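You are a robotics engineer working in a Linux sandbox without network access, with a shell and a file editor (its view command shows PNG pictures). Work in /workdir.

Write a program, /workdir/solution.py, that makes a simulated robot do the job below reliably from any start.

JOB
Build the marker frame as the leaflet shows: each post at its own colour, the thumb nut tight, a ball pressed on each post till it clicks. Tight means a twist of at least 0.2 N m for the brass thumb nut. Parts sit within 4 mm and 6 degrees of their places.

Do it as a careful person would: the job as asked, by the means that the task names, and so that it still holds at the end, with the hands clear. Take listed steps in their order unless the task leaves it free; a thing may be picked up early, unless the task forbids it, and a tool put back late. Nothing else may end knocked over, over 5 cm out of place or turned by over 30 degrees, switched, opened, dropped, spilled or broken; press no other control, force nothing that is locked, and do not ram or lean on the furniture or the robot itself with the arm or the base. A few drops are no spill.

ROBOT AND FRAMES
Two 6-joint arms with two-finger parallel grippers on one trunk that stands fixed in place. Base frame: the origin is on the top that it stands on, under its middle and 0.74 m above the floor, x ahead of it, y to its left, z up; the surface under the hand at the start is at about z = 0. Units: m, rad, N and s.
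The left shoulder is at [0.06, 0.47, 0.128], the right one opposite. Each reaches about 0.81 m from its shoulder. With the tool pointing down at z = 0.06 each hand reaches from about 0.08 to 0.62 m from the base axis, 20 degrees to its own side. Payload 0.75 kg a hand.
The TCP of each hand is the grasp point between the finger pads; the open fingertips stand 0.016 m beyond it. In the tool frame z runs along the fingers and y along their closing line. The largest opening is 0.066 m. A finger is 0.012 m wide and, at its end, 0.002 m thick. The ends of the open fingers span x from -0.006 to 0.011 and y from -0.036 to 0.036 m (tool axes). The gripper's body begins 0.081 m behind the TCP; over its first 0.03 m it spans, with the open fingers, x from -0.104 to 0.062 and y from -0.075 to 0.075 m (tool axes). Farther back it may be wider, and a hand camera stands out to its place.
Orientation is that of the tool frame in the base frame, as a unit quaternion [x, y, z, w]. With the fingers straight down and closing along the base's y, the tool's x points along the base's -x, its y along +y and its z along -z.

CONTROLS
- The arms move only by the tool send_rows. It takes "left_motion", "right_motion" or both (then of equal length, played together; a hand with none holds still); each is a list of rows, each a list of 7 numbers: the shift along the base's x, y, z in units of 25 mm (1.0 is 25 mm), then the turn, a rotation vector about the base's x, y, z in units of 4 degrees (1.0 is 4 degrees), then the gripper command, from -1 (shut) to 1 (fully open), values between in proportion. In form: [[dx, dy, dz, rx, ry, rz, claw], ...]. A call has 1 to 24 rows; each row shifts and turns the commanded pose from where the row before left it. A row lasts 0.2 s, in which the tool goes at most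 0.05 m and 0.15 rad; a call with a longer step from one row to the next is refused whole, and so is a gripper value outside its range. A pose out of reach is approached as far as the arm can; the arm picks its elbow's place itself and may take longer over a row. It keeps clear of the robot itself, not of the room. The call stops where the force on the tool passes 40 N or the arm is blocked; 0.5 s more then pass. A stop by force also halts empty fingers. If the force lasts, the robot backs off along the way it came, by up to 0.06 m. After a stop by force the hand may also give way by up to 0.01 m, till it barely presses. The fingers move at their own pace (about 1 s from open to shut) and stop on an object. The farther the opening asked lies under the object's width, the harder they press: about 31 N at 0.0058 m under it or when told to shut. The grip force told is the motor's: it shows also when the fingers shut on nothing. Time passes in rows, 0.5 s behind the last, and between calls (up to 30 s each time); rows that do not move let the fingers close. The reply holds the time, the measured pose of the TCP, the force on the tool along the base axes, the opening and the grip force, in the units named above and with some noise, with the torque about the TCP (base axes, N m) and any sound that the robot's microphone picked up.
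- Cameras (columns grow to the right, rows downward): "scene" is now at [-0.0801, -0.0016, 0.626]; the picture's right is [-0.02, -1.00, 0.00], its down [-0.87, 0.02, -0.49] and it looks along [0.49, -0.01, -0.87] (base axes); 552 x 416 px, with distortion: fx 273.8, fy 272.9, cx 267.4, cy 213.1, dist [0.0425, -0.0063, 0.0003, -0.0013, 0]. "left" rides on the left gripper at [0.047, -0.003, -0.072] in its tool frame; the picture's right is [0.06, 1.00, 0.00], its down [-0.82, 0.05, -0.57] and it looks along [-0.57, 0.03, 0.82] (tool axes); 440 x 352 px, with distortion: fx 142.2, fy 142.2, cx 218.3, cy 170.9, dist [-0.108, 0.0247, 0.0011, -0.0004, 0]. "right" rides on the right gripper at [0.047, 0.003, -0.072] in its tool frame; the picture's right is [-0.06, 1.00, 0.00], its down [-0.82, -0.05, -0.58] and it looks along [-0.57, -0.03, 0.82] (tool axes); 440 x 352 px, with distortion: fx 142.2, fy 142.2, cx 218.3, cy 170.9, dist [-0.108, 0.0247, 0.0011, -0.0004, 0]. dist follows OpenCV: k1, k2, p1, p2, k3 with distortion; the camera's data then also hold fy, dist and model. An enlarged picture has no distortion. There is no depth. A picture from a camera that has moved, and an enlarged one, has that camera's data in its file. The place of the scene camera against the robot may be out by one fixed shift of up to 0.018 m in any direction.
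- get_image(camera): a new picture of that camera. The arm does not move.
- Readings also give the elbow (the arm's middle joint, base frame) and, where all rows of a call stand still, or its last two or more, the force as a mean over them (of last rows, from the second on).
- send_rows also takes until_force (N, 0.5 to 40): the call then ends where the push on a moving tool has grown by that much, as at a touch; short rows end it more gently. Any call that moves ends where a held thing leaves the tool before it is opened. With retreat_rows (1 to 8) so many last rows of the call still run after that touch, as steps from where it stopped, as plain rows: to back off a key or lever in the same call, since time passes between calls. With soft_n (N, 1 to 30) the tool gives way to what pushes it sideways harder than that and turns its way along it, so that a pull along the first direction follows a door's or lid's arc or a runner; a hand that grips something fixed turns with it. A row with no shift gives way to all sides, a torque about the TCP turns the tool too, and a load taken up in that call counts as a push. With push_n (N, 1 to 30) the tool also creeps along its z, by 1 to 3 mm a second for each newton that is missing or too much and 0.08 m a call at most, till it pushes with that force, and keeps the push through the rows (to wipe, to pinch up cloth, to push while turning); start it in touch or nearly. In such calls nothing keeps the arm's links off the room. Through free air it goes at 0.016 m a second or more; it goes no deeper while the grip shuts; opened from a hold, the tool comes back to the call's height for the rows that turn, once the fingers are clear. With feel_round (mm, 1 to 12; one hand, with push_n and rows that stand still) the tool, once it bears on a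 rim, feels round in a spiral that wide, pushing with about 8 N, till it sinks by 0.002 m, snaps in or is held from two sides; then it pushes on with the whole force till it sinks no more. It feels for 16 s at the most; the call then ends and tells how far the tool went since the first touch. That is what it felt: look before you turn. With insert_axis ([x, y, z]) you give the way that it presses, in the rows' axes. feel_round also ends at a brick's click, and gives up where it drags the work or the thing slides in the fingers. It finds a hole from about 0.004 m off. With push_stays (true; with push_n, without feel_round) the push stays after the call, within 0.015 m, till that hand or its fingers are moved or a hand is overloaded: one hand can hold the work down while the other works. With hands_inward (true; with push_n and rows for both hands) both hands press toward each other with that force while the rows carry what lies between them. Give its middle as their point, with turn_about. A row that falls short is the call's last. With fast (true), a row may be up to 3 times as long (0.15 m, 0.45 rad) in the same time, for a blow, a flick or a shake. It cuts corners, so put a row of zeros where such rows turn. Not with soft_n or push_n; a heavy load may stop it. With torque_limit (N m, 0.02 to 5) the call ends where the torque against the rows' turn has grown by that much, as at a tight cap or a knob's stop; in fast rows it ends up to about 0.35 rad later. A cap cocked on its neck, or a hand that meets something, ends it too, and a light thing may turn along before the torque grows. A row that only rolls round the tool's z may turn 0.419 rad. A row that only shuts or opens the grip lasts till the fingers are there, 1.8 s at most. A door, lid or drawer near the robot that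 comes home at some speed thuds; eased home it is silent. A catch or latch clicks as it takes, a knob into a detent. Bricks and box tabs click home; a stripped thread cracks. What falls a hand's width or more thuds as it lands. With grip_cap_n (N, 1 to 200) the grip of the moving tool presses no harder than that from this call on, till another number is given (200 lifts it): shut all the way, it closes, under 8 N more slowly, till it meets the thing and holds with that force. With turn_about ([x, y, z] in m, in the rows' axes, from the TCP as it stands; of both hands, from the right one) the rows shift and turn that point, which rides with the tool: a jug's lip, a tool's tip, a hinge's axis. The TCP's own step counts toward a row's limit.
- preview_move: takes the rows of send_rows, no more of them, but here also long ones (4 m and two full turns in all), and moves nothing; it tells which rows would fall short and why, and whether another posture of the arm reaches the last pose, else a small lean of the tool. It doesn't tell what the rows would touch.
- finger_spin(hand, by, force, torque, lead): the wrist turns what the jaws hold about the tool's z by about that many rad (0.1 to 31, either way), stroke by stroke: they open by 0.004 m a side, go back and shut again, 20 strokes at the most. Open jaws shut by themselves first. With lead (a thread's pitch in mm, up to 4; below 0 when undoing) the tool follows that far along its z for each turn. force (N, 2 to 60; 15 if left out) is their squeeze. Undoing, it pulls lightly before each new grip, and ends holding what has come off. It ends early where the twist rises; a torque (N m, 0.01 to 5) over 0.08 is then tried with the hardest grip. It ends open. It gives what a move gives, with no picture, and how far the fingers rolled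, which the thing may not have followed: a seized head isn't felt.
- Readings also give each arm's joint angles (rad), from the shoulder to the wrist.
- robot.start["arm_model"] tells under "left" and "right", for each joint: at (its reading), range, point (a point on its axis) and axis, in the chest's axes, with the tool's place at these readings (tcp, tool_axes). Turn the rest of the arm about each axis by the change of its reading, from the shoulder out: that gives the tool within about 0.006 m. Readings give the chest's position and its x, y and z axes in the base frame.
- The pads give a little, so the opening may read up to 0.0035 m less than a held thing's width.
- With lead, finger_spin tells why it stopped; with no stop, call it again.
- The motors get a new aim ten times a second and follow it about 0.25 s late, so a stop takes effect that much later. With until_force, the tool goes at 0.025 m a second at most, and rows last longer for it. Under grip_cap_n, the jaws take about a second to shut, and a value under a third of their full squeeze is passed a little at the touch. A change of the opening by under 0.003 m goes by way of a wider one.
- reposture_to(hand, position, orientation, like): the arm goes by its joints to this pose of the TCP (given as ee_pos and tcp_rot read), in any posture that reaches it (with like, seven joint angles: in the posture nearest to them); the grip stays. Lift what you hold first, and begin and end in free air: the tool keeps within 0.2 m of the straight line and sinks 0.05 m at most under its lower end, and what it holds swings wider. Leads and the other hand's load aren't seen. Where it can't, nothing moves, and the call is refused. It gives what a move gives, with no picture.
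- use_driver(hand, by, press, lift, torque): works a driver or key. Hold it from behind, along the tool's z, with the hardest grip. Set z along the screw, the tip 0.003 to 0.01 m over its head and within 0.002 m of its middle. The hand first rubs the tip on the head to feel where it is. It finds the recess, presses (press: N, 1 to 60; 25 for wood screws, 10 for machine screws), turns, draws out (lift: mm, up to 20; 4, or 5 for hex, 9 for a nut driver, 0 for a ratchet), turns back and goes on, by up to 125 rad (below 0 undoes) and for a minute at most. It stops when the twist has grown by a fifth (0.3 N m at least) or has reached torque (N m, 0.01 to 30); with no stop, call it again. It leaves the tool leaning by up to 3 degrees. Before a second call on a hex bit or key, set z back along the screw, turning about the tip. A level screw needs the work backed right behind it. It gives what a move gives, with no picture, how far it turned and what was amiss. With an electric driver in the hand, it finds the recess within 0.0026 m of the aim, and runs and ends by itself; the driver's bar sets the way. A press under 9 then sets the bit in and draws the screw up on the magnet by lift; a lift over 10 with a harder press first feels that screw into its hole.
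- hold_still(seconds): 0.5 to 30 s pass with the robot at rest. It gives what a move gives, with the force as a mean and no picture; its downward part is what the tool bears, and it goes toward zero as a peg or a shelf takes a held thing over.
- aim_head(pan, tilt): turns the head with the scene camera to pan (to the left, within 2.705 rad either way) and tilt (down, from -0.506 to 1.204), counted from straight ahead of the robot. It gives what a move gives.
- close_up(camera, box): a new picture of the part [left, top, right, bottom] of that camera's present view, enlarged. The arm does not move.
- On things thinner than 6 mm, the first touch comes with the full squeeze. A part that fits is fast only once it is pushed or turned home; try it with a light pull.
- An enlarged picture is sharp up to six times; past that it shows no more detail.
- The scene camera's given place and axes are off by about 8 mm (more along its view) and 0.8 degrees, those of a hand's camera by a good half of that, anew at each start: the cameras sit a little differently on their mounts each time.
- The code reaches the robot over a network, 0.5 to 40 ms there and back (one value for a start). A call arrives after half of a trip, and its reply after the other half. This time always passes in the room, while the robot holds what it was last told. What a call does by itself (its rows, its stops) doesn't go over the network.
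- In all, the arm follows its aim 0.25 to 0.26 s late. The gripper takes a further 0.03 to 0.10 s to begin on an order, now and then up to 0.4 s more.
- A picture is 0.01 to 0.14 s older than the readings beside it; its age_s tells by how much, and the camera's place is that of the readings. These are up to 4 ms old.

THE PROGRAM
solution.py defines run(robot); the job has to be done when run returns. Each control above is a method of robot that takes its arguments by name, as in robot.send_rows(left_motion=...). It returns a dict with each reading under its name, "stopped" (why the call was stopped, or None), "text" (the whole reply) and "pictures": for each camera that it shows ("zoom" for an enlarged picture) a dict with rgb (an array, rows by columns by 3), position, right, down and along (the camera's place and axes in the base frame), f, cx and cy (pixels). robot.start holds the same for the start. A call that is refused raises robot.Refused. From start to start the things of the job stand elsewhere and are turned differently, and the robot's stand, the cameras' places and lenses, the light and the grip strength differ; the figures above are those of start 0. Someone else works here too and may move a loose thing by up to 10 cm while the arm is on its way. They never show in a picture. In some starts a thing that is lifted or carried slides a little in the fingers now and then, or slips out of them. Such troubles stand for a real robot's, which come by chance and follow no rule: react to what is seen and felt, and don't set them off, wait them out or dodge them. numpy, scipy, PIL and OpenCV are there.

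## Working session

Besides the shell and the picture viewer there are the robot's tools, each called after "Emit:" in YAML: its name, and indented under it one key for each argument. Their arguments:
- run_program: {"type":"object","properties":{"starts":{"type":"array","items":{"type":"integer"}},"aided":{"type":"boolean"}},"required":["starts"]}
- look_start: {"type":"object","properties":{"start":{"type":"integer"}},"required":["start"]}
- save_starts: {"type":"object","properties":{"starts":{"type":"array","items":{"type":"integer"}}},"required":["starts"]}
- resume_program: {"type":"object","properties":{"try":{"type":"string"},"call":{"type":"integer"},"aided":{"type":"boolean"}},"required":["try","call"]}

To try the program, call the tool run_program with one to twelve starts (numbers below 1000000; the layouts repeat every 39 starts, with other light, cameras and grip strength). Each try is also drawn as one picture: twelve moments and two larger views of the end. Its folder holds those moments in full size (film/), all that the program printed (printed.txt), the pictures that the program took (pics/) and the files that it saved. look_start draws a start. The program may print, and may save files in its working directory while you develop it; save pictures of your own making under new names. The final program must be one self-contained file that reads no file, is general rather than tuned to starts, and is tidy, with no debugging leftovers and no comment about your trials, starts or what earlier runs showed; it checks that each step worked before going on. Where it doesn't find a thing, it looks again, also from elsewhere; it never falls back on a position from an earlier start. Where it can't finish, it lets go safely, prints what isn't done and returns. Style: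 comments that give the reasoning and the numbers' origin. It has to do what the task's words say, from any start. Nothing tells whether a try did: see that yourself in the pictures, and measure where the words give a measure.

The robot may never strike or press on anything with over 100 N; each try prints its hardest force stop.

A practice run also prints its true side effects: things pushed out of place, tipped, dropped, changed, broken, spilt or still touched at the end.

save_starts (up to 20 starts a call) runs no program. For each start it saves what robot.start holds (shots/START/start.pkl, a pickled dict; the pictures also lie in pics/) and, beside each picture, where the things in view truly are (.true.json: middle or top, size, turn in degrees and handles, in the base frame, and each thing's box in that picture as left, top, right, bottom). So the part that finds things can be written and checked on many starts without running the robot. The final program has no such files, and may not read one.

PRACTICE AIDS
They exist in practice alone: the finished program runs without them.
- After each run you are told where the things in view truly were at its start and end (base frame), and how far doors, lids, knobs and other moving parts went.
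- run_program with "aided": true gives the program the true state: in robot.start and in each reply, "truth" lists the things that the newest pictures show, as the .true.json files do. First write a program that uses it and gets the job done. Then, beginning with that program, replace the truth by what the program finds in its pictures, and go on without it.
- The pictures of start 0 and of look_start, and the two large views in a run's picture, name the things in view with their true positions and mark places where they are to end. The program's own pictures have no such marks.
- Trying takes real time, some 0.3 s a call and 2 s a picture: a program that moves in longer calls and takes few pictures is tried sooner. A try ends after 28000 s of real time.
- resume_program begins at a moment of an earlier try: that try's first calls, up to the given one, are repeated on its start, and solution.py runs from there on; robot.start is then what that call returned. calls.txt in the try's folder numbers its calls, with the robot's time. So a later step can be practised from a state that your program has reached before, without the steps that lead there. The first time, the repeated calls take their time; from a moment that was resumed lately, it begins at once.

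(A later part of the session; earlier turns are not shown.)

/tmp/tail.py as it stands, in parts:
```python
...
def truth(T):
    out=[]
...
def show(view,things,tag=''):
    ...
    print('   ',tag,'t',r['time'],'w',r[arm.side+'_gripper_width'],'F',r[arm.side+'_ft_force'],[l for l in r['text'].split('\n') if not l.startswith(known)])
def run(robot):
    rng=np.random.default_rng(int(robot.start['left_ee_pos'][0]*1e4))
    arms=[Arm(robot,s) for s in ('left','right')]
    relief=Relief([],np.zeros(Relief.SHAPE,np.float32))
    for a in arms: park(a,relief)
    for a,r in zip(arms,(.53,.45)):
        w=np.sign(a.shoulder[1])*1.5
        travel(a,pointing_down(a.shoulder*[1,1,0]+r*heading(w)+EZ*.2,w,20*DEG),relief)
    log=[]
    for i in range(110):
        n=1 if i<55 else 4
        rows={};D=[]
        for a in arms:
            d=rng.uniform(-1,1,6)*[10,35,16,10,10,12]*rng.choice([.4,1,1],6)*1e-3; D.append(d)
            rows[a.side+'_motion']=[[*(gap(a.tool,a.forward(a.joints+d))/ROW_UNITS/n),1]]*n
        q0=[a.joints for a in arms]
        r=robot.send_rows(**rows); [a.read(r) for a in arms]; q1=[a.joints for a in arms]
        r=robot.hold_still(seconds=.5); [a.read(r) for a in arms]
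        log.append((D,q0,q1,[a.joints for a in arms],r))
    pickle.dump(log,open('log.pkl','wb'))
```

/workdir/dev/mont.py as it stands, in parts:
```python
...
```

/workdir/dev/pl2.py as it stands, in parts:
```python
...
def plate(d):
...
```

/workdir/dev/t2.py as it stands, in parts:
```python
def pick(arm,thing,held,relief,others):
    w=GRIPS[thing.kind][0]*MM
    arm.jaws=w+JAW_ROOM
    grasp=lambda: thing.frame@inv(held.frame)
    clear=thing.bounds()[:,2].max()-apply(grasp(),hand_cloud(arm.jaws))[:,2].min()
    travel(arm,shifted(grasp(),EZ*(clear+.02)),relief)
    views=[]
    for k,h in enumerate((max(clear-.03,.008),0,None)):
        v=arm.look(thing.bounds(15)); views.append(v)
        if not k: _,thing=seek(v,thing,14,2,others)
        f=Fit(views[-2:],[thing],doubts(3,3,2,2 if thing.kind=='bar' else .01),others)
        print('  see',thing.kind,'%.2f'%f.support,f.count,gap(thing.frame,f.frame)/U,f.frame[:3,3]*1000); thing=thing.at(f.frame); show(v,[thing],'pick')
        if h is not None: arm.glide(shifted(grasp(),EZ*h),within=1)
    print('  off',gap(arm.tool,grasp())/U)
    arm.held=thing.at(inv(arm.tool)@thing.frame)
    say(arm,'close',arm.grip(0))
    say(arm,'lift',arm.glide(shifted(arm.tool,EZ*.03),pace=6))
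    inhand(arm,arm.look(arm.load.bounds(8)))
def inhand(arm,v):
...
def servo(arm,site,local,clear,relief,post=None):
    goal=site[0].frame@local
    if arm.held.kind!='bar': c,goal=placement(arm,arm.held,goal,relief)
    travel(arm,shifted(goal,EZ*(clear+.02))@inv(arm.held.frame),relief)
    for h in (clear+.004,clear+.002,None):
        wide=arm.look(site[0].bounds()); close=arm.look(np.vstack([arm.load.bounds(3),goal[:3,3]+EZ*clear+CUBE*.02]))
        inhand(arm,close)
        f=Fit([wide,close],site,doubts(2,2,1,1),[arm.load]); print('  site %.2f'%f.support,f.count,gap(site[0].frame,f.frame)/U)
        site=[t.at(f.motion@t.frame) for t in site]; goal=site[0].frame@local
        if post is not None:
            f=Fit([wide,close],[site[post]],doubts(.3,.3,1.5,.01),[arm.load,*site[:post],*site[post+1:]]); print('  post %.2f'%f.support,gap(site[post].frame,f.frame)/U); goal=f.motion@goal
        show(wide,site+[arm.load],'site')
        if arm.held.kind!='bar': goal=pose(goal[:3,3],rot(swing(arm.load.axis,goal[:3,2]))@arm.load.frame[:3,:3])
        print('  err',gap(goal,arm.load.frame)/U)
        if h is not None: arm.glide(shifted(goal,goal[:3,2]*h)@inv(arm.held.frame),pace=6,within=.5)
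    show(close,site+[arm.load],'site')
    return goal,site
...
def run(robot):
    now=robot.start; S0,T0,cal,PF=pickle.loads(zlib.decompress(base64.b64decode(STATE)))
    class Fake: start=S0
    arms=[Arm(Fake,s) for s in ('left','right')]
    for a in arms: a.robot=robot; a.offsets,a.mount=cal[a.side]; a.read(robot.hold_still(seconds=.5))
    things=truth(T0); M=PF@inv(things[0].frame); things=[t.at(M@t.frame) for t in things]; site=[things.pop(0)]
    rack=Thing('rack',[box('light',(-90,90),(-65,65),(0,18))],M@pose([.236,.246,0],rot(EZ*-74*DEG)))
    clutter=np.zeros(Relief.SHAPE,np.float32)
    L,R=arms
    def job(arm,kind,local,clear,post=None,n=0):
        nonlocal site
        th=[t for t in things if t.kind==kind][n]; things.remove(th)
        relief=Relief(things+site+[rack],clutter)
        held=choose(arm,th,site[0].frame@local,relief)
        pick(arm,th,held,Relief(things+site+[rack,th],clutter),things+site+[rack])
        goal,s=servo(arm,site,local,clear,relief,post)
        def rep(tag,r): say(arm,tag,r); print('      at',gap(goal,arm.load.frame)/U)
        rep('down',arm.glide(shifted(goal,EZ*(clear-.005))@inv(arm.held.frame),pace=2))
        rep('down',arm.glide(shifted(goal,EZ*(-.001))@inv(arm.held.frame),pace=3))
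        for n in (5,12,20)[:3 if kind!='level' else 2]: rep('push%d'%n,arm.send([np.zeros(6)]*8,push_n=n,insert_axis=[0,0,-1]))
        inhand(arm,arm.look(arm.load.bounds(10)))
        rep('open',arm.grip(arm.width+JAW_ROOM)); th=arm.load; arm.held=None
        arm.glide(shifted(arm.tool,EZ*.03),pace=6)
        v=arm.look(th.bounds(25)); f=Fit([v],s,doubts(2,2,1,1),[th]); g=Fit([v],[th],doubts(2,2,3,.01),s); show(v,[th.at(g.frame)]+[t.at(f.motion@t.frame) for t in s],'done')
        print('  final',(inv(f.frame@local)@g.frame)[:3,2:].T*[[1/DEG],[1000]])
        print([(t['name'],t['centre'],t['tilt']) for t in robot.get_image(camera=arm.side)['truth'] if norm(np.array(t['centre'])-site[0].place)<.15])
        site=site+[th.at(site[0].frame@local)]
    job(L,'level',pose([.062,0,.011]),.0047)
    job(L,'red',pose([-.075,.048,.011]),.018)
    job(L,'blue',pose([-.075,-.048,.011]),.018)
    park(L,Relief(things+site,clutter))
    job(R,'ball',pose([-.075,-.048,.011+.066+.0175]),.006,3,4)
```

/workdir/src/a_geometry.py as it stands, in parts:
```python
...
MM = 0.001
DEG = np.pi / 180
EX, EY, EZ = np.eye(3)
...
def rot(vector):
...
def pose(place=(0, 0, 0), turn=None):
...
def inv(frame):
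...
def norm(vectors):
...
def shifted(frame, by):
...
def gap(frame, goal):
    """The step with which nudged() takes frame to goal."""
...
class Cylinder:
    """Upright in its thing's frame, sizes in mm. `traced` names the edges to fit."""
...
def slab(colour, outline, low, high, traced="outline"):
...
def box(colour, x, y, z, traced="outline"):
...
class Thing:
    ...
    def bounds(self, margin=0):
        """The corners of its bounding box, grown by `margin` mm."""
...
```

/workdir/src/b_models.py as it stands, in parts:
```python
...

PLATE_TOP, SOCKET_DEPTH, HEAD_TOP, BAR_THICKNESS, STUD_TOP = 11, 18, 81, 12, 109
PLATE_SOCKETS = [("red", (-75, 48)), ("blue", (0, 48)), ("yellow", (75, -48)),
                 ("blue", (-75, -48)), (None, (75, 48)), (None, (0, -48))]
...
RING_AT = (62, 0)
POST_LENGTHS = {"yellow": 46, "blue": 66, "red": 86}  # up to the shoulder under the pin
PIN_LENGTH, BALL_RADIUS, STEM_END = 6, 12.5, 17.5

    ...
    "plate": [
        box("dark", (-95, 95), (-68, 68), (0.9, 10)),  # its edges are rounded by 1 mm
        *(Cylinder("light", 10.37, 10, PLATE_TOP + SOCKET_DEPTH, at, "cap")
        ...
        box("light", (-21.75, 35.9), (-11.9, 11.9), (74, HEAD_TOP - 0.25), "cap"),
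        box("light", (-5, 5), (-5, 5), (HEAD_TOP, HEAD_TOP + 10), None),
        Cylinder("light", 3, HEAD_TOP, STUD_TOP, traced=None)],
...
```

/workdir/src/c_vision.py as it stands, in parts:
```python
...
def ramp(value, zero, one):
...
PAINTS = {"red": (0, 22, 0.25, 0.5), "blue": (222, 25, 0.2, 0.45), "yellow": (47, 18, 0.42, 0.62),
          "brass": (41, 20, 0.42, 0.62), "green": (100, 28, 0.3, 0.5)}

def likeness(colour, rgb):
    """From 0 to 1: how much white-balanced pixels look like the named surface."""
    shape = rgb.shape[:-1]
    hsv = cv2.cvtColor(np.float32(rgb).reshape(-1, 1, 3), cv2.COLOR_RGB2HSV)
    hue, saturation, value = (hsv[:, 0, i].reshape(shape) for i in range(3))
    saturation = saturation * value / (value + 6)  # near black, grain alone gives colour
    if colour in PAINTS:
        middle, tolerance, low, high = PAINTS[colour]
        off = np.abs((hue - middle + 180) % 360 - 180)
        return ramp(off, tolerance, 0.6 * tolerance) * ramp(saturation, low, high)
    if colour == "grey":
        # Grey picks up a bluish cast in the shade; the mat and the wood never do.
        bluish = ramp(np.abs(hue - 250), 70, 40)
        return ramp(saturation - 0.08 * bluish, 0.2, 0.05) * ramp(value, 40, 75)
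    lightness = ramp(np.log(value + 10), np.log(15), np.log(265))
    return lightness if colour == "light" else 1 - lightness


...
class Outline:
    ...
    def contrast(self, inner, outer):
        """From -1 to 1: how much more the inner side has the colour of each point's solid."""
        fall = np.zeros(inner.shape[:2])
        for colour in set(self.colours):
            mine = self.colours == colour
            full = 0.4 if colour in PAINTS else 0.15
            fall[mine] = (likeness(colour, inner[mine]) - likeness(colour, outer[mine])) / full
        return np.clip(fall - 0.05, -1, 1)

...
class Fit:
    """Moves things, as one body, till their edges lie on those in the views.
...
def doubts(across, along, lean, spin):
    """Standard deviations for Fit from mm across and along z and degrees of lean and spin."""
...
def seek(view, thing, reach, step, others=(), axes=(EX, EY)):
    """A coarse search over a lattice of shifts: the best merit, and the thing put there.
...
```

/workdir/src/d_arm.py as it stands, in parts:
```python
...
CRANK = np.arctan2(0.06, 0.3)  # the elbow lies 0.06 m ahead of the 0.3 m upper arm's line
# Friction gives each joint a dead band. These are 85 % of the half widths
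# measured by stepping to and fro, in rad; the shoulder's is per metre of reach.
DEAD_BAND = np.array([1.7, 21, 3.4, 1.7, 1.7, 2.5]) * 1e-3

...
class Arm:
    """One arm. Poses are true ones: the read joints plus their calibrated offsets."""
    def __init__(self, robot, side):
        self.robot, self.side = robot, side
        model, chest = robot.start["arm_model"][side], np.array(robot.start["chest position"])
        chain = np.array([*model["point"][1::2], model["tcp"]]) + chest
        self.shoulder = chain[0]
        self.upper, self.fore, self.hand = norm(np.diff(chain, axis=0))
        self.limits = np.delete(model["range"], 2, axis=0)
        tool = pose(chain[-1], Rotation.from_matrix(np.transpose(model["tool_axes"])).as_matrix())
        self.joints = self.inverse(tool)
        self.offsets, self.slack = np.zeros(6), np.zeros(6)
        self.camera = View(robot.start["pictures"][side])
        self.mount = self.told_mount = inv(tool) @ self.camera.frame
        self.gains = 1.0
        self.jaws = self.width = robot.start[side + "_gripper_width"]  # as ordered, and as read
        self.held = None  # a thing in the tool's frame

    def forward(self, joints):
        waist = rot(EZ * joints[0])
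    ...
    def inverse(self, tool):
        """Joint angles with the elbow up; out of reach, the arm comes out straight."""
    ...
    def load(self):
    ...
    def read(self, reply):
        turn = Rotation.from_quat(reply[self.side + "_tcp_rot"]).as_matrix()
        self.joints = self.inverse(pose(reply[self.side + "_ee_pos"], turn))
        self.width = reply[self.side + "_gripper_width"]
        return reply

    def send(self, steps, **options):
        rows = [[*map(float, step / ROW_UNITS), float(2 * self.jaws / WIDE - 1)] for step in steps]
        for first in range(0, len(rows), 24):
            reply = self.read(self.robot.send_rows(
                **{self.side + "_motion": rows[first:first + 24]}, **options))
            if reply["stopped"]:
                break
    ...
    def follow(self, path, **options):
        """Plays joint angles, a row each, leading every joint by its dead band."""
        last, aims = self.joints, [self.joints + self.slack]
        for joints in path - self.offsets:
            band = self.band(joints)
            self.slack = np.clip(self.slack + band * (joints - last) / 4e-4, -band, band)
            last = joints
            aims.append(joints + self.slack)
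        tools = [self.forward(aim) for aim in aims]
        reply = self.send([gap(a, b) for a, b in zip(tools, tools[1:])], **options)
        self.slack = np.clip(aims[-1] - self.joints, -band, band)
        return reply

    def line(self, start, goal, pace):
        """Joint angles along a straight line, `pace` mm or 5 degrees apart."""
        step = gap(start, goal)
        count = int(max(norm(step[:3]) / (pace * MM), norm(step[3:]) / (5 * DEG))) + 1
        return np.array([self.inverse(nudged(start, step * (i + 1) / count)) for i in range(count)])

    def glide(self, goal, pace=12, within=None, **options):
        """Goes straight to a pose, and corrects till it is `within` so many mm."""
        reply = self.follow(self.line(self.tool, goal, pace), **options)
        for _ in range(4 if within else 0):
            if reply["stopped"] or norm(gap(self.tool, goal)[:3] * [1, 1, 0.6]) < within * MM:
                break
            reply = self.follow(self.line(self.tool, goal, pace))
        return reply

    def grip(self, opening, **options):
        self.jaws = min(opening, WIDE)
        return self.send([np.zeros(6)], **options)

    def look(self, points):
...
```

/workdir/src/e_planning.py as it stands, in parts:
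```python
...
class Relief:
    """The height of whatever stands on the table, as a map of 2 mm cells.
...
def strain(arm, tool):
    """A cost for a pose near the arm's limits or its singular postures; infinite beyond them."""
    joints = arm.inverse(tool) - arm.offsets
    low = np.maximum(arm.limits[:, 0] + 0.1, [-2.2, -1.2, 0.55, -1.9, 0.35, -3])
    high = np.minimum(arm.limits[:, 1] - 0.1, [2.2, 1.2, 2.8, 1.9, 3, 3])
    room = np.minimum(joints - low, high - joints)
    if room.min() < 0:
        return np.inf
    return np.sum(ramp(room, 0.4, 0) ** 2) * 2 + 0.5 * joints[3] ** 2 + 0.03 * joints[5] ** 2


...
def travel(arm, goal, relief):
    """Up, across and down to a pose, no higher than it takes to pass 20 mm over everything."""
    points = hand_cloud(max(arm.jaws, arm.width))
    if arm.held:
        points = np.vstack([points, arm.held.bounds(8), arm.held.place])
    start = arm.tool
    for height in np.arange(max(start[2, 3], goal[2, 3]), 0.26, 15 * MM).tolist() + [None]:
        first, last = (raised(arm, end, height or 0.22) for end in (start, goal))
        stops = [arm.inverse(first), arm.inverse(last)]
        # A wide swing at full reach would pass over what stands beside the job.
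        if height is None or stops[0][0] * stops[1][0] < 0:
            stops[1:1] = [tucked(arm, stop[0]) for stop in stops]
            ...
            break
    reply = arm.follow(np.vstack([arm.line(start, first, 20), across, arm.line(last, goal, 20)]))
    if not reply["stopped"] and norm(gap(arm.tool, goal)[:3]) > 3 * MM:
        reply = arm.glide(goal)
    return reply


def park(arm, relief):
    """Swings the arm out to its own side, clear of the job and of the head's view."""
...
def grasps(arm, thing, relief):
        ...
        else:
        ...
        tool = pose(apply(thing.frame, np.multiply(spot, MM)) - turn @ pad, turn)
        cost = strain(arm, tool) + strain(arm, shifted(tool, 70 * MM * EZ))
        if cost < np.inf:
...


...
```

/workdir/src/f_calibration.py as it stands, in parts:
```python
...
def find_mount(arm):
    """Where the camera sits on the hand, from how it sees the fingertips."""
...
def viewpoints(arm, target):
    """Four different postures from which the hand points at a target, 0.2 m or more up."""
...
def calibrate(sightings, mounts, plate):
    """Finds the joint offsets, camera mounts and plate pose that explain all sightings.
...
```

```bash
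cd /workdir/dev && cat > k5.py <<'E'
from lib import *
np.set_printoptions(precision=1)
for s in (0,1,2):
    L=pickle.load(open(f'../runs/010_start{s}/log.pkl','rb'))
    D,q0,q1,q2=[np.array([e[i] for e in L])*1000 for i in range(4)]
    for a in (0,1):
        out=[]
        for j in range(6):
            d=D[:,a,j]; m=(q2-q0)[:,a,j]; best=[]
            for b in np.arange(0,25,.25):
                sl=0;e=[]
                for x,y in zip(d,m):
                    p=sl+x-np.clip(sl+x,-b,b); e.append(y-p); sl=np.clip(sl+x,-b,b)
                e=np.array(e); best.append((e[3:].std(),b,e[3:55].std(),e[55:].std()))
            out.append('b%.1f e%.1f/%.1f c%.1f'%(*min(best)[1:],(q2-q1)[:,a,j].std()))
        print(s,a,' | '.join(out))
    if s==0:
        for j in (0,1):
            print(D[10:35,0,j]);print((q1-q0)[10:35,0,j]);print((q2-q0)[10:35,0,j]); print(np.cumsum(D[:,0,j]-(q2-q0)[:,0,j])[10:35])
E
python3 k5.py
```

```text
0 0 b3.0 e1.5/1.2 c0.6 | b15.0 e2.7/3.0 c1.2 | b3.2 e5.0/4.8 c1.5 | b1.5 e3.0/2.9 c1.4 | b1.8 e4.2/5.3 c1.5 | b2.0 e3.7/3.1 c1.7
0 1 b2.0 e1.7/2.1 c0.6 | b12.2 e2.0/1.8 c0.7 | b4.5 e3.6/3.0 c1.3 | b1.2 e3.3/3.6 c1.2 | b2.2 e3.7/3.7 c1.3 | b0.8 e3.5/4.6 c1.1
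[-3.4 -7.7 -3.3 -2.1  3.6  0.1  9.7 -7.2  3.4 -3.7 -7.9 -8.2  1.4 -6.8  2.1 -8.3  2.2  0.8  6.   1.8  6.9  6.9  9.7 -1.5 -2.7]
[ -4.9  -4.3  -0.1  -4.2  -0.   -0.2   7.4  -0.7  -0.4   0.7  -6.5  -7.7  -0.1  -4.2   0.1 -11.2  -0.1   1.1   3.8   2.1   6.    8.    5.9   0.1  -0.2]
[ -5.9  -6.9  -0.4  -4.2   0.2   0.    7.4  -0.2  -0.4   0.7  -7.4  -8.    0.6  -4.4   1.2 -11.8   0.1   0.2   5.3   3.2   7.    8.2   6.8   0.1  -0.2]
[-1.3 -2.2 -5.  -2.9  0.5  0.6  2.9 -4.1 -0.3 -4.7 -5.2 -5.4 -4.7 -7.1 -6.2 -2.7 -0.6  0.   0.8 -0.6 -0.7 -2.1  0.8 -0.8 -3.2]
[-31.9  -7.1  11.9   1.9   4.9  27.5  -8.7 -31.8  28.8   5.8  -0.7  -3.9 -20.8   2.3   3.4 -24.4   9.4  30.9  -2.6  10.6  -7.7  17.  -31.9   5.7  18.6]
[ -0.2  -3.1  -0.6  -0.7  -0.6  20.   -1.5 -12.6  -1.2   7.1   0.9  -1.    0.9  -1.2   0.1  -4.7   0.3  11.7   0.5   1.3   1.2   2.9   1.8  -2.3  -0.2]
[ -4.2  -8.    0.7  -1.1  -1.1  21.3  -1.5 -13.8  -0.4   7.5   3.1  -1.    1.5  -0.7  -1.6  -8.9   0.3  11.7   1.    2.8   1.3   3.2   0.3  -1.8   0.2]
[ 2.9  3.8 15.  18.  24.  30.3 23.1  5.1 34.3 32.6 28.8 25.9  3.6  6.6 11.6 -3.9  5.2 24.4 20.8 28.7 19.7 33.4  1.2  8.8 27.2]
1 0 b1.2 e1.3/1.7 c0.6 | b12.8 e2.8/3.8 c1.2 | b4.5 e4.4/4.3 c2.1 | b0.8 e3.3/3.9 c1.5 | b1.5 e4.8/4.3 c2.0 | b1.2 e3.1/3.7 c1.2
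1 1 b2.0 e1.9/2.2 c0.7 | b12.8 e1.7/2.0 c1.0 | b6.2 e2.2/3.1 c1.5 | b2.0 e3.4/3.9 c1.2 | b3.2 e3.7/4.0 c1.6 | b2.0 e4.1/3.8 c1.4
2 0 b2.0 e1.5/1.6 c0.5 | b13.0 e2.2/2.6 c1.0 | b3.5 e4.4/4.0 c1.8 | b1.5 e3.9/3.4 c1.3 | b1.8 e4.7/5.0 c2.0 | b2.0 e3.4/3.4 c1.7
2 1 b1.2 e1.9/1.8 c0.7 | b12.5 e2.1/2.6 c1.1 | b3.8 e3.0/3.5 c1.4 | b1.8 e3.6/3.2 c1.2 | b1.5 e4.5/4.2 c1.7 | b1.8 e3.7/4.3 c1.3
```

```bash
cd /workdir/dev && cat > k6.py <<'E'
from lib import *
np.set_printoptions(precision=1)
class R: pass
for s in (0,1,2):
    r=R(); r.start=pickle.load(open(f'/workdir/shots/{s}/start.pkl','rb'))
    L=pickle.load(open(f'../runs/010_start{s}/log.pkl','rb'))
    D,q0,q1,q2=[np.array([e[i] for e in L]) for i in range(4)]
    for a,h in enumerate(('left','right')):
        A=Arm(r,h); sg=np.array([-1,1,1,-1,1,-1]) if a==0 else 1
        qr=np.array([np.delete(e[4][h+'_joint angles'],2)*sg for e in L])
        print(s,h,'ik-read',((q2[:,a]-qr)*1000).std(0),'cart',(np.array([gap(A.forward(x),A.forward(y)) for x,y in zip(q2[:,a],qr)])*1000).std(0),'hold',(np.array([gap(A.forward(x),A.forward(y)) for x,y in zip(q2[:,a],q1[:,a])])*1000).std(0))
        b=np.array([2,13,4.5,2,2,2])*1e-3; sl=np.zeros(6); E=[]
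        for i in range(len(L)):
            n=np.clip(sl+D[i,a],-b,b); p=sl+D[i,a]-n; sl=n; E.append(gap(A.forward(q0[i,a]+p),A.forward(q2[i,a]))*1000)
        E=np.array(E)[3:]; print('   res',E.std(0),'ac1',np.array([np.corrcoef(E[1:,j],E[:-1,j])[0,1] for j in range(6)]),'cum',np.cumsum(E,0).std(0))
    if s==0: print(np.cumsum(E,0)[:50,[0,1,3,5]].T.round(0).astype(int))
E
python3 k6.py
```

```text
0 left ik-read [0.7 0.9 1.4 1.2 1.4 1.3] cart [0.4 0.2 0.4 1.2 1.  1.2] hold [0.2 0.2 0.6 1.7 1.  1.3]
   res [0.8 0.8 1.5 4.4 2.6 2.9] ac1 [-0.2 -0.3 -0.2 -0.2 -0.5 -0.4] cum [0.9 1.1 1.5 3.8 2.2 2.5]
0 right ik-read [0.7 0.8 1.1 1.3 1.2 1.5] cart [0.3 0.2 0.3 1.1 1.1 1.2] hold [0.2 0.2 0.3 1.1 1.  0.7]
   res [0.7 0.7 1.1 3.5 2.9 3.2] ac1 [-0.3 -0.4 -0.1 -0.4 -0.3 -0.5] cum [0.8 0.7 1.1 3.  2.3 2.5]
[[ 1  1  1  0  0  0  0  0  0  0  1  1  2  1  2  1  1  0 -1  1  0  0  1  1  1  0  1  0  0  0  1  0  0  0  0  0  1  1  1  1  1  1  1  1  0  0  1  1  1  1]
 [ 1  0  0  0  1  0  0  0  0  0  0  0  0  0  0  1  1  0  0  0  0 -1  0  0  2  1  1  0  1  0  1  0  0  0  0  0  0  1  1  0  0 -1  0  0  0 -1 -1 -1 -1 -1]
 [ 5  0  0 -1  1 -1 -4  1  0  0  1  1  1 -1  2  2  3  6  3  3 -1  4  2 -1  1  0 -2 -3  1  0  5  0 -1 -3 -2  1  3 -1  5  0  4  3  8  4  6  3  0  1 -4 -2]
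 [ 4  3 -2 -1 -2  3 -1  0  2  2  0  0 -4  0 -3 -3  0  2  2  3 -3 -2 -2 -3 -1  1  5 -4 -1 -4  2 -1  0  3  1  1  0  2  3  2  0 -2 -1 -1  0  4  1  1  2  5]]
1 left ik-read [0.7 1.  1.6 1.2 1.5 1.2] cart [0.4 0.2 0.4 1.3 1.  1.2] hold [0.2 0.2 0.6 1.8 1.1 0.9]
   res [0.8 0.7 1.6 5.1 2.8 3.1] ac1 [-0.4 -0.4 -0.3 -0.4 -0.4 -0.4] cum [0.6 1.9 1.9 4.3 2.2 2.5]
1 right ik-read [0.8 0.9 1.2 1.2 1.4 1.3] cart [0.3 0.2 0.4 1.4 1.  1. ] hold [0.2 0.2 0.4 1.5 1.  1. ]
   res [0.7 0.6 1.2 4.  3.1 2.9] ac1 [-0.3 -0.3 -0.4 -0.4 -0.5 -0.2] cum [0.6 1.5 1.1 3.2 2.3 2.6]
2 left ik-read [0.7 0.9 1.5 1.3 1.5 1.2] cart [0.3 0.2 0.4 1.4 1.1 1.1] hold [0.2 0.2 0.5 1.5 1.  1.3]
   res [0.7 0.7 1.5 4.6 3.1 2.9] ac1 [-0.4 -0.3 -0.2 -0.4 -0.5 -0.3] cum [0.8 0.9 1.9 4.2 2.7 2.5]
2 right ik-read [0.8 0.8 1.  1.1 1.2 1.3] cart [0.3 0.2 0.3 1.2 0.9 1.1] hold [0.2 0.2 0.5 1.8 0.9 1.1]
   res [0.6 0.7 1.4 4.9 2.7 2.9] ac1 [-0.3 -0.4 -0.3 -0.4 -0.3 -0.3] cum [0.6 0.9 1.4 3.9 2.3 2.4]
```

```bash
cd /workdir
python3 - <<'E'
s=open('src/b_models.py').read()
s=s.replace('= 11, 18, 81, 12, 109','= 14, 18, 84, 12, 109').replace('{"yellow": 46, "blue": 66, "red": 86}','{"yellow": 45, "blue": 65, "red": 85}').replace('STEM_END = 6, 12.5','STEM_END = 7, 12.5')
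a=s.index('        box("dark", (-95'); b=s.index('        box("light", (-5, 5)')
s=s[:a]+'''        box("dark", (-95, 95), (-68, 68), (3.9, 13)),  # on feet; its edges are rounded
        *(Cylinder("light", 10.37, 13, PLATE_TOP + SOCKET_DEPTH, at, "cap")
          for _, at in PLATE_SOCKETS),
        *(Cylinder(paint, 17.5, 13, 14.35, at, "cap") for paint, at in PLATE_SOCKETS if paint),
        slab("light", [(-82.65, 0), (-39.8, -20.35), (-39.8, 20.35)], 13, 14.6, "cap"),
        Cylinder("light", 15.5, 13, 18.7, RING_AT, "cap"),
        box("light", (-10, 10), (-10, 10), (13, 78), None),
        box("light", (-21.75, 35.9), (-11.9, 11.9), (77, HEAD_TOP - 0.25), "cap"),
'''+s[b:]
open('src/b_models.py','w').write(s)
s=open('src/c_vision.py').read()
s=s.replace('''def likeness(colour, rgb):
    """From 0 to 1: how much white-balanced pixels look like the named surface."""''','''def likeness(colour, rgb, tinge=0.0):
    """From 0 to 1: how much white-balanced pixels look like the named surface.

    Paint seen at a grazing angle mirrors its surroundings and keeps only a
    tinge of its hue; `tinge` is the weight with which that counts as well.
    """''').replace('''        return ramp(off, tolerance, 0.6 * tolerance) * ramp(saturation, low, high)
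''','''        return (ramp(off, tolerance, 0.6 * tolerance) * ramp(saturation, low, high)
                + tinge * saturation * np.cos(off * DEG))
''').replace('''            full = 0.4 if colour in PAINTS else 0.15
            fall[mine] = (likeness(colour, inner[mine]) - likeness(colour, outer[mine])) / full
''','''            fall[mine] = likeness(colour, inner[mine], 1) - likeness(colour, outer[mine], 1)
            fall[mine] /= 0.4 if colour in PAINTS else 0.15
''')
open('src/c_vision.py','w').write(s)
s=open('src/d_arm.py').read()
s=s.replace('''These are 85 % of the half widths
# measured by stepping to and fro, in rad; the shoulder's is per metre of reach.
DEAD_BAND = np.array([1.7, 21, 3.4, 1.7, 1.7, 2.5]) * 1e-3''','''These are its half widths, measured by
# stepping to and fro, in rad; the shoulder's is per metre of reach.
DEAD_BAND = np.array([1.6, 23, 3.8, 1.4, 1.7, 1.6]) * 1e-3''')
s=s.replace('''        self.joints = self.inverse(tool)
        self.offsets, self.slack = np.zeros(6), np.zeros(6)
''','''        self.joints = self.aim = self.inverse(tool)  # as read, and as ordered
        self.offsets = np.zeros(6)
''').replace('''        self.held = None  # a thing in the tool's frame
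''','''        self.held = None  # a thing in the tool's frame
        self.heard = ""
''').replace('''        self.width = reply[self.side + "_gripper_width"]
        return reply
''','''        self.width = reply[self.side + "_gripper_width"]
        self.heard += "".join(row for row in reply["text"].splitlines() if row.startswith("heard"))
        return reply

    def rebase(self, share=1.0):
        """Puts a miss that friction does not explain down to sag, so the next move makes it up."""
        lead, band = self.aim - self.joints, self.band(self.joints)
        self.aim = self.aim - share * (lead - np.clip(lead, -band, band))
''')
a=s.index('        last, aims = '); b=s.index('    def line')
s=s[:a]+'''        last, lead, tools = self.joints, np.zeros(6), [self.forward(self.aim)]
        for joints in path - self.offsets:
            lead = np.clip(lead + (joints - last) / 1e-3, -1, 1)
            last, self.aim = joints, joints + lead * self.band(joints)
            tools.append(self.forward(self.aim))
        reply = self.send([gap(a, b) for a, b in zip(tools, tools[1:])], **options)
        if reply["stopped"]:
            self.rebase()
        return reply

'''+s[b:]
a=s.index('    def glide'); b=s.index('    def grip')
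s=s[:a]+'''    def glide(self, goal, pace=12):
        return self.follow(self.line(self.tool, goal, pace))

    def home_in(self, goal, within, pace=8):
        """Goes straight to a pose in free air, and corrects till it is `within` so many mm.

        Every move lands about 0.5 mm off at random, so only part of a miss is made up.
        """
        for _ in range(6):
            reply = self.glide(goal, pace)
            self.rebase(0.6)
            if reply["stopped"] or norm(gap(self.tool, goal)[:3] * [1, 1, 0.5]) < within * MM:
                break
        return reply

'''+s[b:]
open('src/d_arm.py','w').write(s)
s=open('src/e_planning.py').read()
s=s.replace('''    if not reply["stopped"] and norm(gap(arm.tool, goal)[:3]) > 3 * MM:
        reply = arm.glide(goal)
''','''    arm.rebase()
    if not reply["stopped"] and norm(gap(arm.tool, goal)[:3]) > 4 * MM:
        reply = arm.home_in(goal, 3)
''')
open('src/e_planning.py','w').write(s)
s=open('dev/t2.py').read()
s=s.replace("arm.glide(shifted(grasp(),EZ*h),within=1)","arm.home_in(shifted(grasp(),EZ*h),1)")
s=s.replace("if h is not None: arm.glide(shifted(goal,goal[:3,2]*h)@inv(arm.held.frame),pace=6,within=.5)","if h is not None: print('   t',arm.home_in(shifted(goal,goal[:3,2]*h)@inv(arm.held.frame),.7)['time'])")
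s=s.replace("site[0].frame@local\n    if arm","site[0].frame@local\n    if arm")
a=s.index('def run'); b=s.index('    L,R=arms')
s=s[:a]+'''def run(robot):
    arms=[Arm(robot,s) for s in ('left','right')]
    things=truth(robot.start['truth']); plate=things[0]
    clutter=np.zeros(Relief.SHAPE,np.float32); relief=Relief(things,clutter)
    park(arms[0],relief)
    S=[];mounts={}; p0=plate
    for a in arms[::-1]:
        for i,T in enumerate(viewpoints(a,plate.place+.03*EZ)):
            r=travel(a,T,relief)
            if not i: print('mount',find_mount(a),gap(a.told_mount,a.mount)/U); mounts[a]=a.mount
            v=a.look(plate.bounds(25 if i==0 else 0))
            m,g=seek(v,plate,48,4); f=Fit([v],[g],doubts(4,12,3,3)); f=Fit([v],[g.at(f.frame)],doubts(4,8,3,3))
            if f.support>.5: S.append((a,a.joints,inv(v.frame)@f.frame)); plate=calibrate(S,mounts,p0)
        if a is arms[1]: park(a,relief)
    pickle.dump(({a.side:(a.offsets,a.mount) for a in arms},plate.frame),open('cal.pkl','wb'))
    M=plate.frame@inv(things[0].frame); things=[t.at(M@t.frame) for t in things]; site=[things.pop(0)]
    rack=Thing('rack',[box('light',(-90,90),(-65,65),(0,18))],M@pose([.236,.246,0],rot(EZ*-74*DEG)))
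'''+s[b:]
a=s.index("        rep('down',arm.glide(shifted(goal,EZ*(clear-.005))"); b=s.index("        inhand(arm,arm.look(arm.load.bounds(10)))")
s=s[:a]+'''        def push(n,rows=8): rep('push%d'%n,arm.send([np.zeros(6)]*rows,push_n=n,insert_axis=[0,0,-1])); arm.rebase()
        if kind=='nut':
            rep('down',arm.glide(shifted(goal,EZ*(clear-.004))@inv(arm.held.frame),pace=2)); push(2)
            inhand(arm,arm.look(arm.load.bounds(15)))
            for k in range(5):
                r=arm.read(robot.finger_spin(hand=arm.side,by=25,lead=1.0,torque=.3)); rep('spin',r)
                show(arm.look(arm.load.bounds(25)),[arm.load],'spin')
                print([(t['name'],t['centre'],t['yaw']) for t in robot.get_image(camera=arm.side)['truth'] if t['name'] in ('marker plate','brass thumb nut')])
                if r['stopped']: break
            return
        rep('down',arm.glide(shifted(goal,EZ*(clear-.005))@inv(arm.held.frame),pace=2))
        if kind=='bar': rep('down',arm.glide(shifted(goal,EZ*(.008))@inv(arm.held.frame),pace=3))
        rep('down',arm.glide(shifted(goal,EZ*(-.001))@inv(arm.held.frame),pace=3))
        push(8); push(1,10)
        if kind in ('red','level'):
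            for k in range(3): rep('pull',arm.glide(shifted(goal,EZ*.002*(k+1))@inv(arm.held.frame),pace=3)); print([(t['name'],t['centre'],t['tilt']) for t in robot.get_image(camera=arm.side)['truth'] if norm(np.array(t['centre'])-site[0].place)<.15])
            push(8); push(1,10)
'''+s[b:]
a=s.index("    job(L,'level'")
s=s[:a]+'''    job(L,'level',pose([.062,0,.014]),.0047)
    job(L,'red',pose([-.075,.048,.014]),.018)
    park(L,Relief(things+site,clutter))
    job(R,'ball',pose([-.075,.048,.014+.085+.0175]),.007,2,0)
    job(R,'bar',pose([0,0,.084]),.025)
    job(R,'nut',pose([0,0,.096]),.013)
'''
open('dev/t2.py','w').write(s)
E
sed -i 's/strain(arm, shifted(tool, 70 \* MM \* EZ))/strain(arm, shifted(tool, 30 * MM * EZ))/; s/\[-2.2, -1.2, 0.55, -1.9/[-2.2, -1.2, 0.45, -1.9/' src/e_planning.py
cat dev/t_common.py dev/t2.py > /tmp/tail.py; dev/mk.sh /tmp/tail.py
```

```text
(no output)
```

Emit:
run_program:
  starts: [0]
  aided: true

```text
start 0: the program ran to its end; ended at 377 s after 317 calls; force stops 0; side effects: mf nut is still touched; picture: runs/011_start0/film.png
truly, at the start (base frame, m): marker plate middle [0.311, 0.036, 0.055], turned -5.0 degrees; bubble level middle [0.412, 0.227, 0.009], turned 167.0 degrees; cross bar middle [0.394, -0.27, 0.015], turned 84.0 degrees; medium blue post middle [0.188, 0.253, 0.04], turned -74.0 degrees; short yellow post middle [0.175, 0.296, 0.03], turned -74.0 degrees; long red post middle [0.287, 0.234, 0.05], turned -74.0 degrees; medium blue post middle [0.274, 0.277, 0.04], turned -74.0 degrees; short yellow post middle [0.2, 0.209, 0.03], turned -74.0 degrees; long red post middle [0.262, 0.321, 0.05], turned -74.0 degrees; brass thumb nut middle [0.242, -0.372, 0.007], turned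 -90.0 degrees; marker ball middle [0.102, -0.083, 0.015], turned 171.0 degrees; marker ball middle [0.133, -0.221, 0.015], turned -135.0 degrees; marker ball middle [0.223, -0.296, 0.025], turned -156.0 degrees; marker ball middle [0.198, -0.071, 0.015], turned -87.0 degrees; marker ball middle [0.272, -0.226, 0.025], turned -113.0 degrees; marker ball middle [0.28, -0.309, 0.025], turned 69.0 degrees
truly, at the end (base frame, m): marker plate middle [0.311, 0.036, 0.055], turned -5.0 degrees; bubble level middle [0.373, 0.03, 0.023], turned 55.0 degrees; cross bar middle [0.329, 0.034, 0.099], turned -5.0 degrees; medium blue post middle [0.188, 0.253, 0.04], turned -74.0 degrees; short yellow post middle [0.175, 0.296, 0.03], turned -74.0 degrees; long red post middle [0.241, 0.09, 0.06], turned -96.0 degrees; medium blue post middle [0.274, 0.277, 0.04], turned -74.0 degrees; short yellow post middle [0.2, 0.209, 0.03], turned -74.0 degrees; long red post middle [0.262, 0.321, 0.05], turned -74.0 degrees; brass thumb nut middle [0.311, 0.036, 0.108], turned 122.0 degrees; marker ball middle [0.241, 0.09, 0.114], turned -170.0 degrees; marker ball middle [0.133, -0.221, 0.015], turned -135.0 degrees; marker ball middle [0.223, -0.296, 0.025], turned -156.0 degrees; marker ball middle [0.198, -0.071, 0.015], turned -87.0 degrees; marker ball middle [0.272, -0.226, 0.025], turned -113.0 degrees; marker ball middle [0.28, -0.309, 0.025], turned 69.0 degrees
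-0.05 27.74 -0.02  0.05 -0.29]
    down t 287.1 w 0.0234 F [8.8, 17.8, 1.4] []
      at [ 0.76  0.49 19.43 -0.04 -0.07 -0.07]
    down t 288.4 w 0.0234 F [7.8, 15.0, 0.2] []
      at [ 0.71  0.51  8.61 -0.04 -0.2  -0.02]
    down t 289.7 w 0.0234 F [4.8, 10.9, 1.5] []
      at [ 0.23  0.04  5.17  0.55 -0.22 -0.07]
    push8 t 291.9 w 0.0234 F [5.0, 10.8, 8.5] []
      at [ 0.4   0.82 -0.52  1.21 -0.59  0.24]
    push1 t 294.4 w 0.0234 F [2.9, 6.4, 8.7] []
      at [ 0.36  0.93 -0.52  1.35 -0.48  0.03]
  held 0.70 89 [ 0.09 -0.23 -0.6   0.49  0.96 -0.24] [ 2.93 -0.04 11.35]
    open t 296.7 w 0.0374 F [3.5, 5.7, 2.2] []
      at [-0.44  0.36 -1.79  1.23  0.4   0.41]
  final [[ 0.43  0.48 57.29]
 [-0.02 -0.21 -0.48]]
[('marker plate', [0.311, 0.036, 0.055], 0), ('bubble level', [0.373, 0.03, 0.023], 0), ('cross bar', [0.329, 0.034, 0.099], 0), ('long red post', [0.241, 0.09, 0.06], 0), ('marker ball', [0.241, 0.09, 0.114], 0)]
nut cost inf lean -0
  see nut 0.84 78 [-0.83  0.1  -1.84 -0.52  0.87  0.  ] [ 240.33 -373.14   -1.84]
  see nut 0.89 166 [-0.11  0.29  0.13  0.68  0.46 -0.  ] [ 240.22 -372.85   -1.71]
  see nut 0.92 172 [ 0.12  0.36 -0.22  0.84  0.16 -0.  ] [ 240.35 -372.49   -1.93]
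  off [-0.12  0.14 -0.17  0.83  0.35  0.12]
    close t 312.8 w 0.025 F [0.9, 0.2, 6.1] []
    lift t 314.5 w 0.025 F [1.1, -0.2, -4.3] []
  held 0.74 95 [ 0.07 -0.51 -0.5   1.08  0.17 -0.  ] [ 0.05  0.   10.18]
  held 0.80 107 [ 0.07  0.06 -0.08 -0.45  0.18  0.  ] [ 0.09 -0.01 10.1 ]
  site 0.78 381 [ 0.86  1.01 -0.12 -0.17 -0.21  0.24]
  err [ 1.06 -0.95 31.91 -0.22  0.6  -0.  ]
   t 328.7
  held 0.77 102 [-0.06 -0.05  0.07  0.29 -0.13 -0.  ] [ 0.05 -0.02 10.17]
  site 0.81 343 [-0.79 -0.76 -0.17  0.07 -0.18 -0.03]
  err [ 0.03 -0.1  12.07 -0.37  0.21 -0.  ]
   t 333.0
  held 0.80 106 [ 0.18  0.08 -0.24 -0.38  0.22  0.  ] [0.2  0.   9.94]
  site 0.80 351 [-0.27 -0.07  0.01  0.02  0.11 -0.09]
  err [ 0.32 -0.04 14.98 -0.21  0.14 -0.  ]
    down t 336.3 w 0.025 F [9.5, 18.3, 1.6] []
      at [ 0.75 -0.58  8.31 -0.08 -0.09  0.09]
    push2 t 338.4 w 0.025 F [8.7, 16.6, 4.6] []
      at [ 0.7  -0.09  5.79  0.65 -0.44  0.14]
  held 0.89 80 [-0.43  0.09  0.77 -1.13  0.64  0.  ] [-0.33 -0.09 10.71]
    spin t 376.3 w 0.025 F [0.8, 2.7, 0.9] ['fingers rolled: 4.084', 'strokes: 5', 'stopped: the arm has no room for the strokes']
      at [ -0.09  -2.53  -1.49  -2.08  -3.44 134.25]
[('marker plate', [0.311, 0.036, 0.055], -5.0), ('brass thumb nut', [0.311, 0.036, 0.108], 122.0)]
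```

```bash
cd /workdir && grep -v -e '^  see' -e '^  site' runs/011_start0/printed.txt | cut -c1-150 | head -130
```

```text
mount True [ 3.83 -0.4  -5.06  0.13 -0.02  0.19]
mount True [ 0.59  1.17 -7.8   0.2   0.06 -0.44]
level cost 3.29 lean 12
  off [ 0.27 -0.38 -0.3  -0.89  0.86 -0.17]
    close t 84.9 w 0.0225 F [-1.3, 0.9, 2.3] []
    lift t 86.6 w 0.0225 F [1.0, -0.4, -5.2] []
  held 0.88 102 [ 0.44  0.2  -0.11 -0.27 -0.07  0.05] [ 2.5  -0.05 10.78]
  held 0.91 110 [ 0.2   0.04 -0.58 -0.25  0.56  0.06] [ 2.56 -0.07 10.22]
  err [ 0.77  0.36 24.05  0.13 -1.07  0.01]
   t 102.4
  held 0.82 107 [ 0.08 -0.02  0.1   0.01  0.51  0.  ] [ 2.52 -0.09 10.35]
  err [ 1.09  0.69  8.98  0.19 -0.07 -0.  ]
   t 105.9
  held 0.83 109 [-0.03 -0.13  0.    0.54 -0.11 -0.12] [ 2.52 -0.08 10.34]
  err [-0.27  0.31  6.51  0.53  0.68 -0.01]
    down t 109.3 w 0.0225 F [8.7, -10.2, 0.7] []
      at [ 0.07  0.43 -0.26  0.22  0.3   0.08]
    down t 110.0 w 0.0225 F [8.5, -10.2, 1.4] []
      at [ 0.12  0.44 -0.28  0.24  0.19  0.09]
    push8 t 112.2 w 0.0225 F [3.6, -2.5, 10.9] []
      at [ 0.15  0.07 -0.44 -0.31 -0.1   0.18]
    push1 t 114.7 w 0.0225 F [0.6, -2.0, 4.7] []
      at [ 0.04  0.17 -0.34 -0.31 -0.1   0.18]
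    pull t 115.4 w 0.0225 F [-7.9, 10.0, 8.6] []
      at [ 0.04  0.07 -0.4  -0.11  0.15  0.13]
[('marker plate', [0.311, 0.036, 0.055], 0), ('bubble level', [0.373, 0.03, 0.023], 2)]
    pull t 116.3 w 0.0225 F [-0.5, 1.7, -0.7] []
      at [ 0.08  0.19 -0.3   0.12  0.06 -0.  ]
[('marker plate', [0.311, 0.036, 0.055], 0), ('bubble level', [0.373, 0.03, 0.023], 2)]
    pull t 117.5 w 0.0225 F [0.9, -2.4, -1.8] []
      at [ 0.08  0.19 -0.2   0.12  0.06 -0.  ]
[('marker plate', [0.311, 0.036, 0.055], 0), ('bubble level', [0.373, 0.03, 0.023], 2)]
    push8 t 119.6 w 0.0225 F [1.4, -2.2, 10.9] []
      at [ 0.09  0.04 -0.55 -0.18 -0.2   0.17]
    push1 t 122.1 w 0.0225 F [1.7, 0.0, 5.9] []
      at [ 0.09  0.04 -0.45 -0.18 -0.2   0.17]
  held 0.76 83 [ 1.01  0.06 -1.27 -0.53  1.2   0.14] [ 3.25 -0.16  9.13]
    open t 124.1 w 0.0365 F [3.2, -3.9, 2.8] []
      at [ 2.5  -2.57 -0.   -1.22 -1.77  0.16]
  final [[-3.74  1.34 57.16]
 [ 1.6  -0.45  0.72]]
[('marker plate', [0.311, 0.036, 0.055], 0), ('bubble level', [0.373, 0.03, 0.023], 0)]
red cost 1.16 lean -0
  off [ 0.62 -0.13  0.27 -0.42 -0.78 -0.16]
    close t 145.3 w 0.0087 F [0.5, -2.3, 6.6] []
    lift t 147.0 w 0.0087 F [0.0, -0.5, -5.1] []
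  held 0.98 62 [ 1.72 -0.4  -0.47 -0.17  1.86 -0.01] [ 2.5 -0.1  9.8]
  held 0.89 56 [ 0.09 -0.08  0.1   0.12  0.14 -0.  ] [ 2.51 -0.12  9.9 ]
  err [ 0.96  1.47 33.3   0.68 -0.14 -0.  ]
   t 157.1
  held 0.92 58 [-0.12  0.01  0.33  0.1   0.31 -0.  ] [ 2.21 -0.05 10.23]
  err [ 1.51  0.57 21.09  0.61 -0.15 -0.  ]
   t 159.9
  held 0.82 53 [ 1.53 -0.12  0.19  0.06  1.33 -0.01] [ 3.   -0.13 10.45]
  err [-0.49  1.97 20.01  1.33  0.73 -0.01]
    down t 163.4 w 0.0087 F [2.9, -6.6, 2.1] []
      at [ 0.1   0.1  14.26  0.12  0.23  0.04]
    down t 165.1 w 0.0087 F [-0.6, -0.4, 2.9] []
      at [ 0.2  -0.    0.88  0.02  0.    0.1 ]
    push8 t 167.2 w 0.0087 F [-0.2, 1.7, 7.8] []
      at [ 0.31 -1.16 -2.   -0.35 -0.19  0.07]
    push1 t 169.8 w 0.0087 F [0.5, -0.6, 6.9] []
      at [ 0.07 -0.41 -1.65 -0.14 -0.05  0.06]
    pull t 170.7 w 0.0087 F [1.2, -4.7, -7.0] []
      at [ 0.16 -0.21 -1.05 -0.14 -0.05 -0.04]
[('marker plate', [0.311, 0.036, 0.055], 0), ('bubble level', [0.373, 0.03, 0.023], 0), ('long red post', [0.241, 0.091, 0.061], 0)]
    pull t 171.6 w 0.0087 F [2.7, -4.1, -5.9] []
      at [ 0.15 -0.42  0.45 -0.14 -0.04 -0.05]
[('marker plate', [0.311, 0.036, 0.055], 0), ('bubble level', [0.373, 0.03, 0.023], 0), ('long red post', [0.241, 0.091, 0.062], 0)]
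    pull t 172.5 w 0.0087 F [2.7, -3.6, -6.0] []
      at [ 0.2  -0.18  2.31  0.07  0.1  -0.07]
[('marker plate', [0.311, 0.036, 0.055], 0), ('bubble level', [0.373, 0.03, 0.023], 0), ('long red post', [0.241, 0.091, 0.064], 1)]
    push8 t 174.7 w 0.0087 F [-2.6, 4.3, 13.5] []
      at [ 0.87 -1.53 -1.87 -0.72 -0.37  0.08]
    push1 t 177.2 w 0.0087 F [-1.2, 2.2, 4.1] []
      at [ 1.   -1.17 -1.79 -0.67 -0.53  0.08]
  held 0.66 40 [ 0.08  0.28 -0.4  -0.11  2.59 -0.  ] [ 1.63  0.08 10.15]
    open t 179.1 w 0.0227 F [0.2, -0.6, 2.1] []
      at [ 1.59 -2.52 -1.47  1.37  0.24  0.08]
  final [[-0.28  0.31 57.29]
 [ 1.26 -1.83 -1.22]]
[('marker plate', [0.311, 0.036, 0.055], 0), ('bubble level', [0.373, 0.03, 0.023], 0), ('long red post', [0.241, 0.09, 0.06], 0)]
ball cost 0.69 lean 12
  off [-0.89 -0.13  0.51  0.57 -0.56  0.01]
    close t 212.6 w 0.0227 F [0.2, 6.1, 2.0] []
    lift t 214.3 w 0.0227 F [-0.4, 1.0, -5.4] []
  held 0.81 66 [-0.23 -0.7  -0.12 -0.5  -0.23  0.1 ] [ 2.56 -0.03  9.79]
  held 0.78 67 [-0.06 -0.02  0.14 -0.11  0.16  0.02] [ 2.5  -0.05  9.93]
  post 0.92 [ 0.09  0.03 -0.16 -0.07 -0.03  0.  ]
  err [-0.64  1.32 25.07 -0.23  0.83 -0.  ]
   t 225.7
  held 0.77 72 [-0.02  0.01  0.04  0.01  0.02 -0.  ] [ 2.49 -0.03  9.97]
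  post 0.94 [ 0.17  0.03 -0.06 -1.13  0.21  0.  ]
  err [-0.39 -1.46 11.79  1.44 -0.2  -0.  ]
   t 229.9
  held 0.78 72 [ 0.01 -0.01  0.02  0.01 -0.06 -0.  ] [ 2.5  -0.04  9.99]
  post 0.92 [ 0.04  0.07 -0.18 -0.16  0.03  0.  ]
  err [ 0.94  2.28 10.35 -0.78  0.35 -0.  ]
    down t 233.6 w 0.0227 F [5.7, 15.2, 5.9] []
      at [ 0.95  1.89  6.91  0.63 -0.12  0.15]
    down t 234.7 w 0.0227 F [3.7, 9.0, 2.8] []
      at [ 1.26  2.63  7.24  0.78 -0.3   0.14]
    push8 t 236.8 w 0.0227 F [4.2, 11.4, 10.2] ['heard: snap']
      at [ 0.78  2.19  0.21  1.34 -0.43  0.3 ]
    push1 t 239.3 w 0.0227 F [2.5, 8.3, 7.8] []
      at [ 0.2   2.06  0.23  1.18 -0.43  0.38]
  held 0.78 58 [-0.01  0.02  0.07 -0.15  1.15  0.02] [ 2.49 -0.02 10.06]
    open t 241.3 w 0.0368 F [1.4, 5.1, 3.4] []
      at [ 0.47  1.99 -2.13  0.16 -0.14  0.32]
  final [[-0.2  -0.27 57.29]
 [ 0.06  0.44 -0.19]]
[('marker plate', [0.311, 0.036, 0.055], 0), ('bubble level', [0.373, 0.03, 0.023], 0), ('long red post', [0.241, 0.09, 0.06], 0), ('marker ball', [0.
bar cost 3.83 lean 12
  off [-1.   -0.12 -0.56 -0.06 -0.33  0.41]
    close t 259.4 w 0.0234 F [4.9, 1.3, -0.4] []
    lift t 261.1 w 0.0234 F [0.8, 0.4, -7.4] []
  held 0.83 105 [-0.11 -0.71  0.31 -0.11 -0.33  0.45] [ 2.76  0.04 11.28]
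  held 0.75 94 [ 0.13  0.06  0.37 -0.04 -0.22 -0.1 ] [ 2.91  0.13 11.58]
  err [ 0.45  0.07 41.97 -0.18 -0.15  0.12]
   t 277.9
  held 0.77 96 [ 0.04  0.03  0.02 -0.2  -0.01  0.14] [ 2.94  0.09 11.6 ]
  err [-0.51 -0.37 27.56  0.1  -0.05 -0.02]
   t 283.6
  held 0.77 95 [-0.04 -0.04  0.03  0.05 -0.05 -0.02] [ 2.9   0.07 11.61]
  err [ 0.03 -0.05 27.74 -0.02  0.05 -0.29]
    down t 287.1 w 0.0234 F [8.8, 17.8, 1.4] []
      at [ 0.76  0.49 19.43 -0.04 -0.07 -0.07]
    down t 288.4 w 0.0234 F [7.8, 15.0, 0.2] []
      at [ 0.71  0.51  8.61 -0.04 -0.2  -0.02]
    down t 289.7 w 0.0234 F [4.8, 10.9, 1.5] []
```

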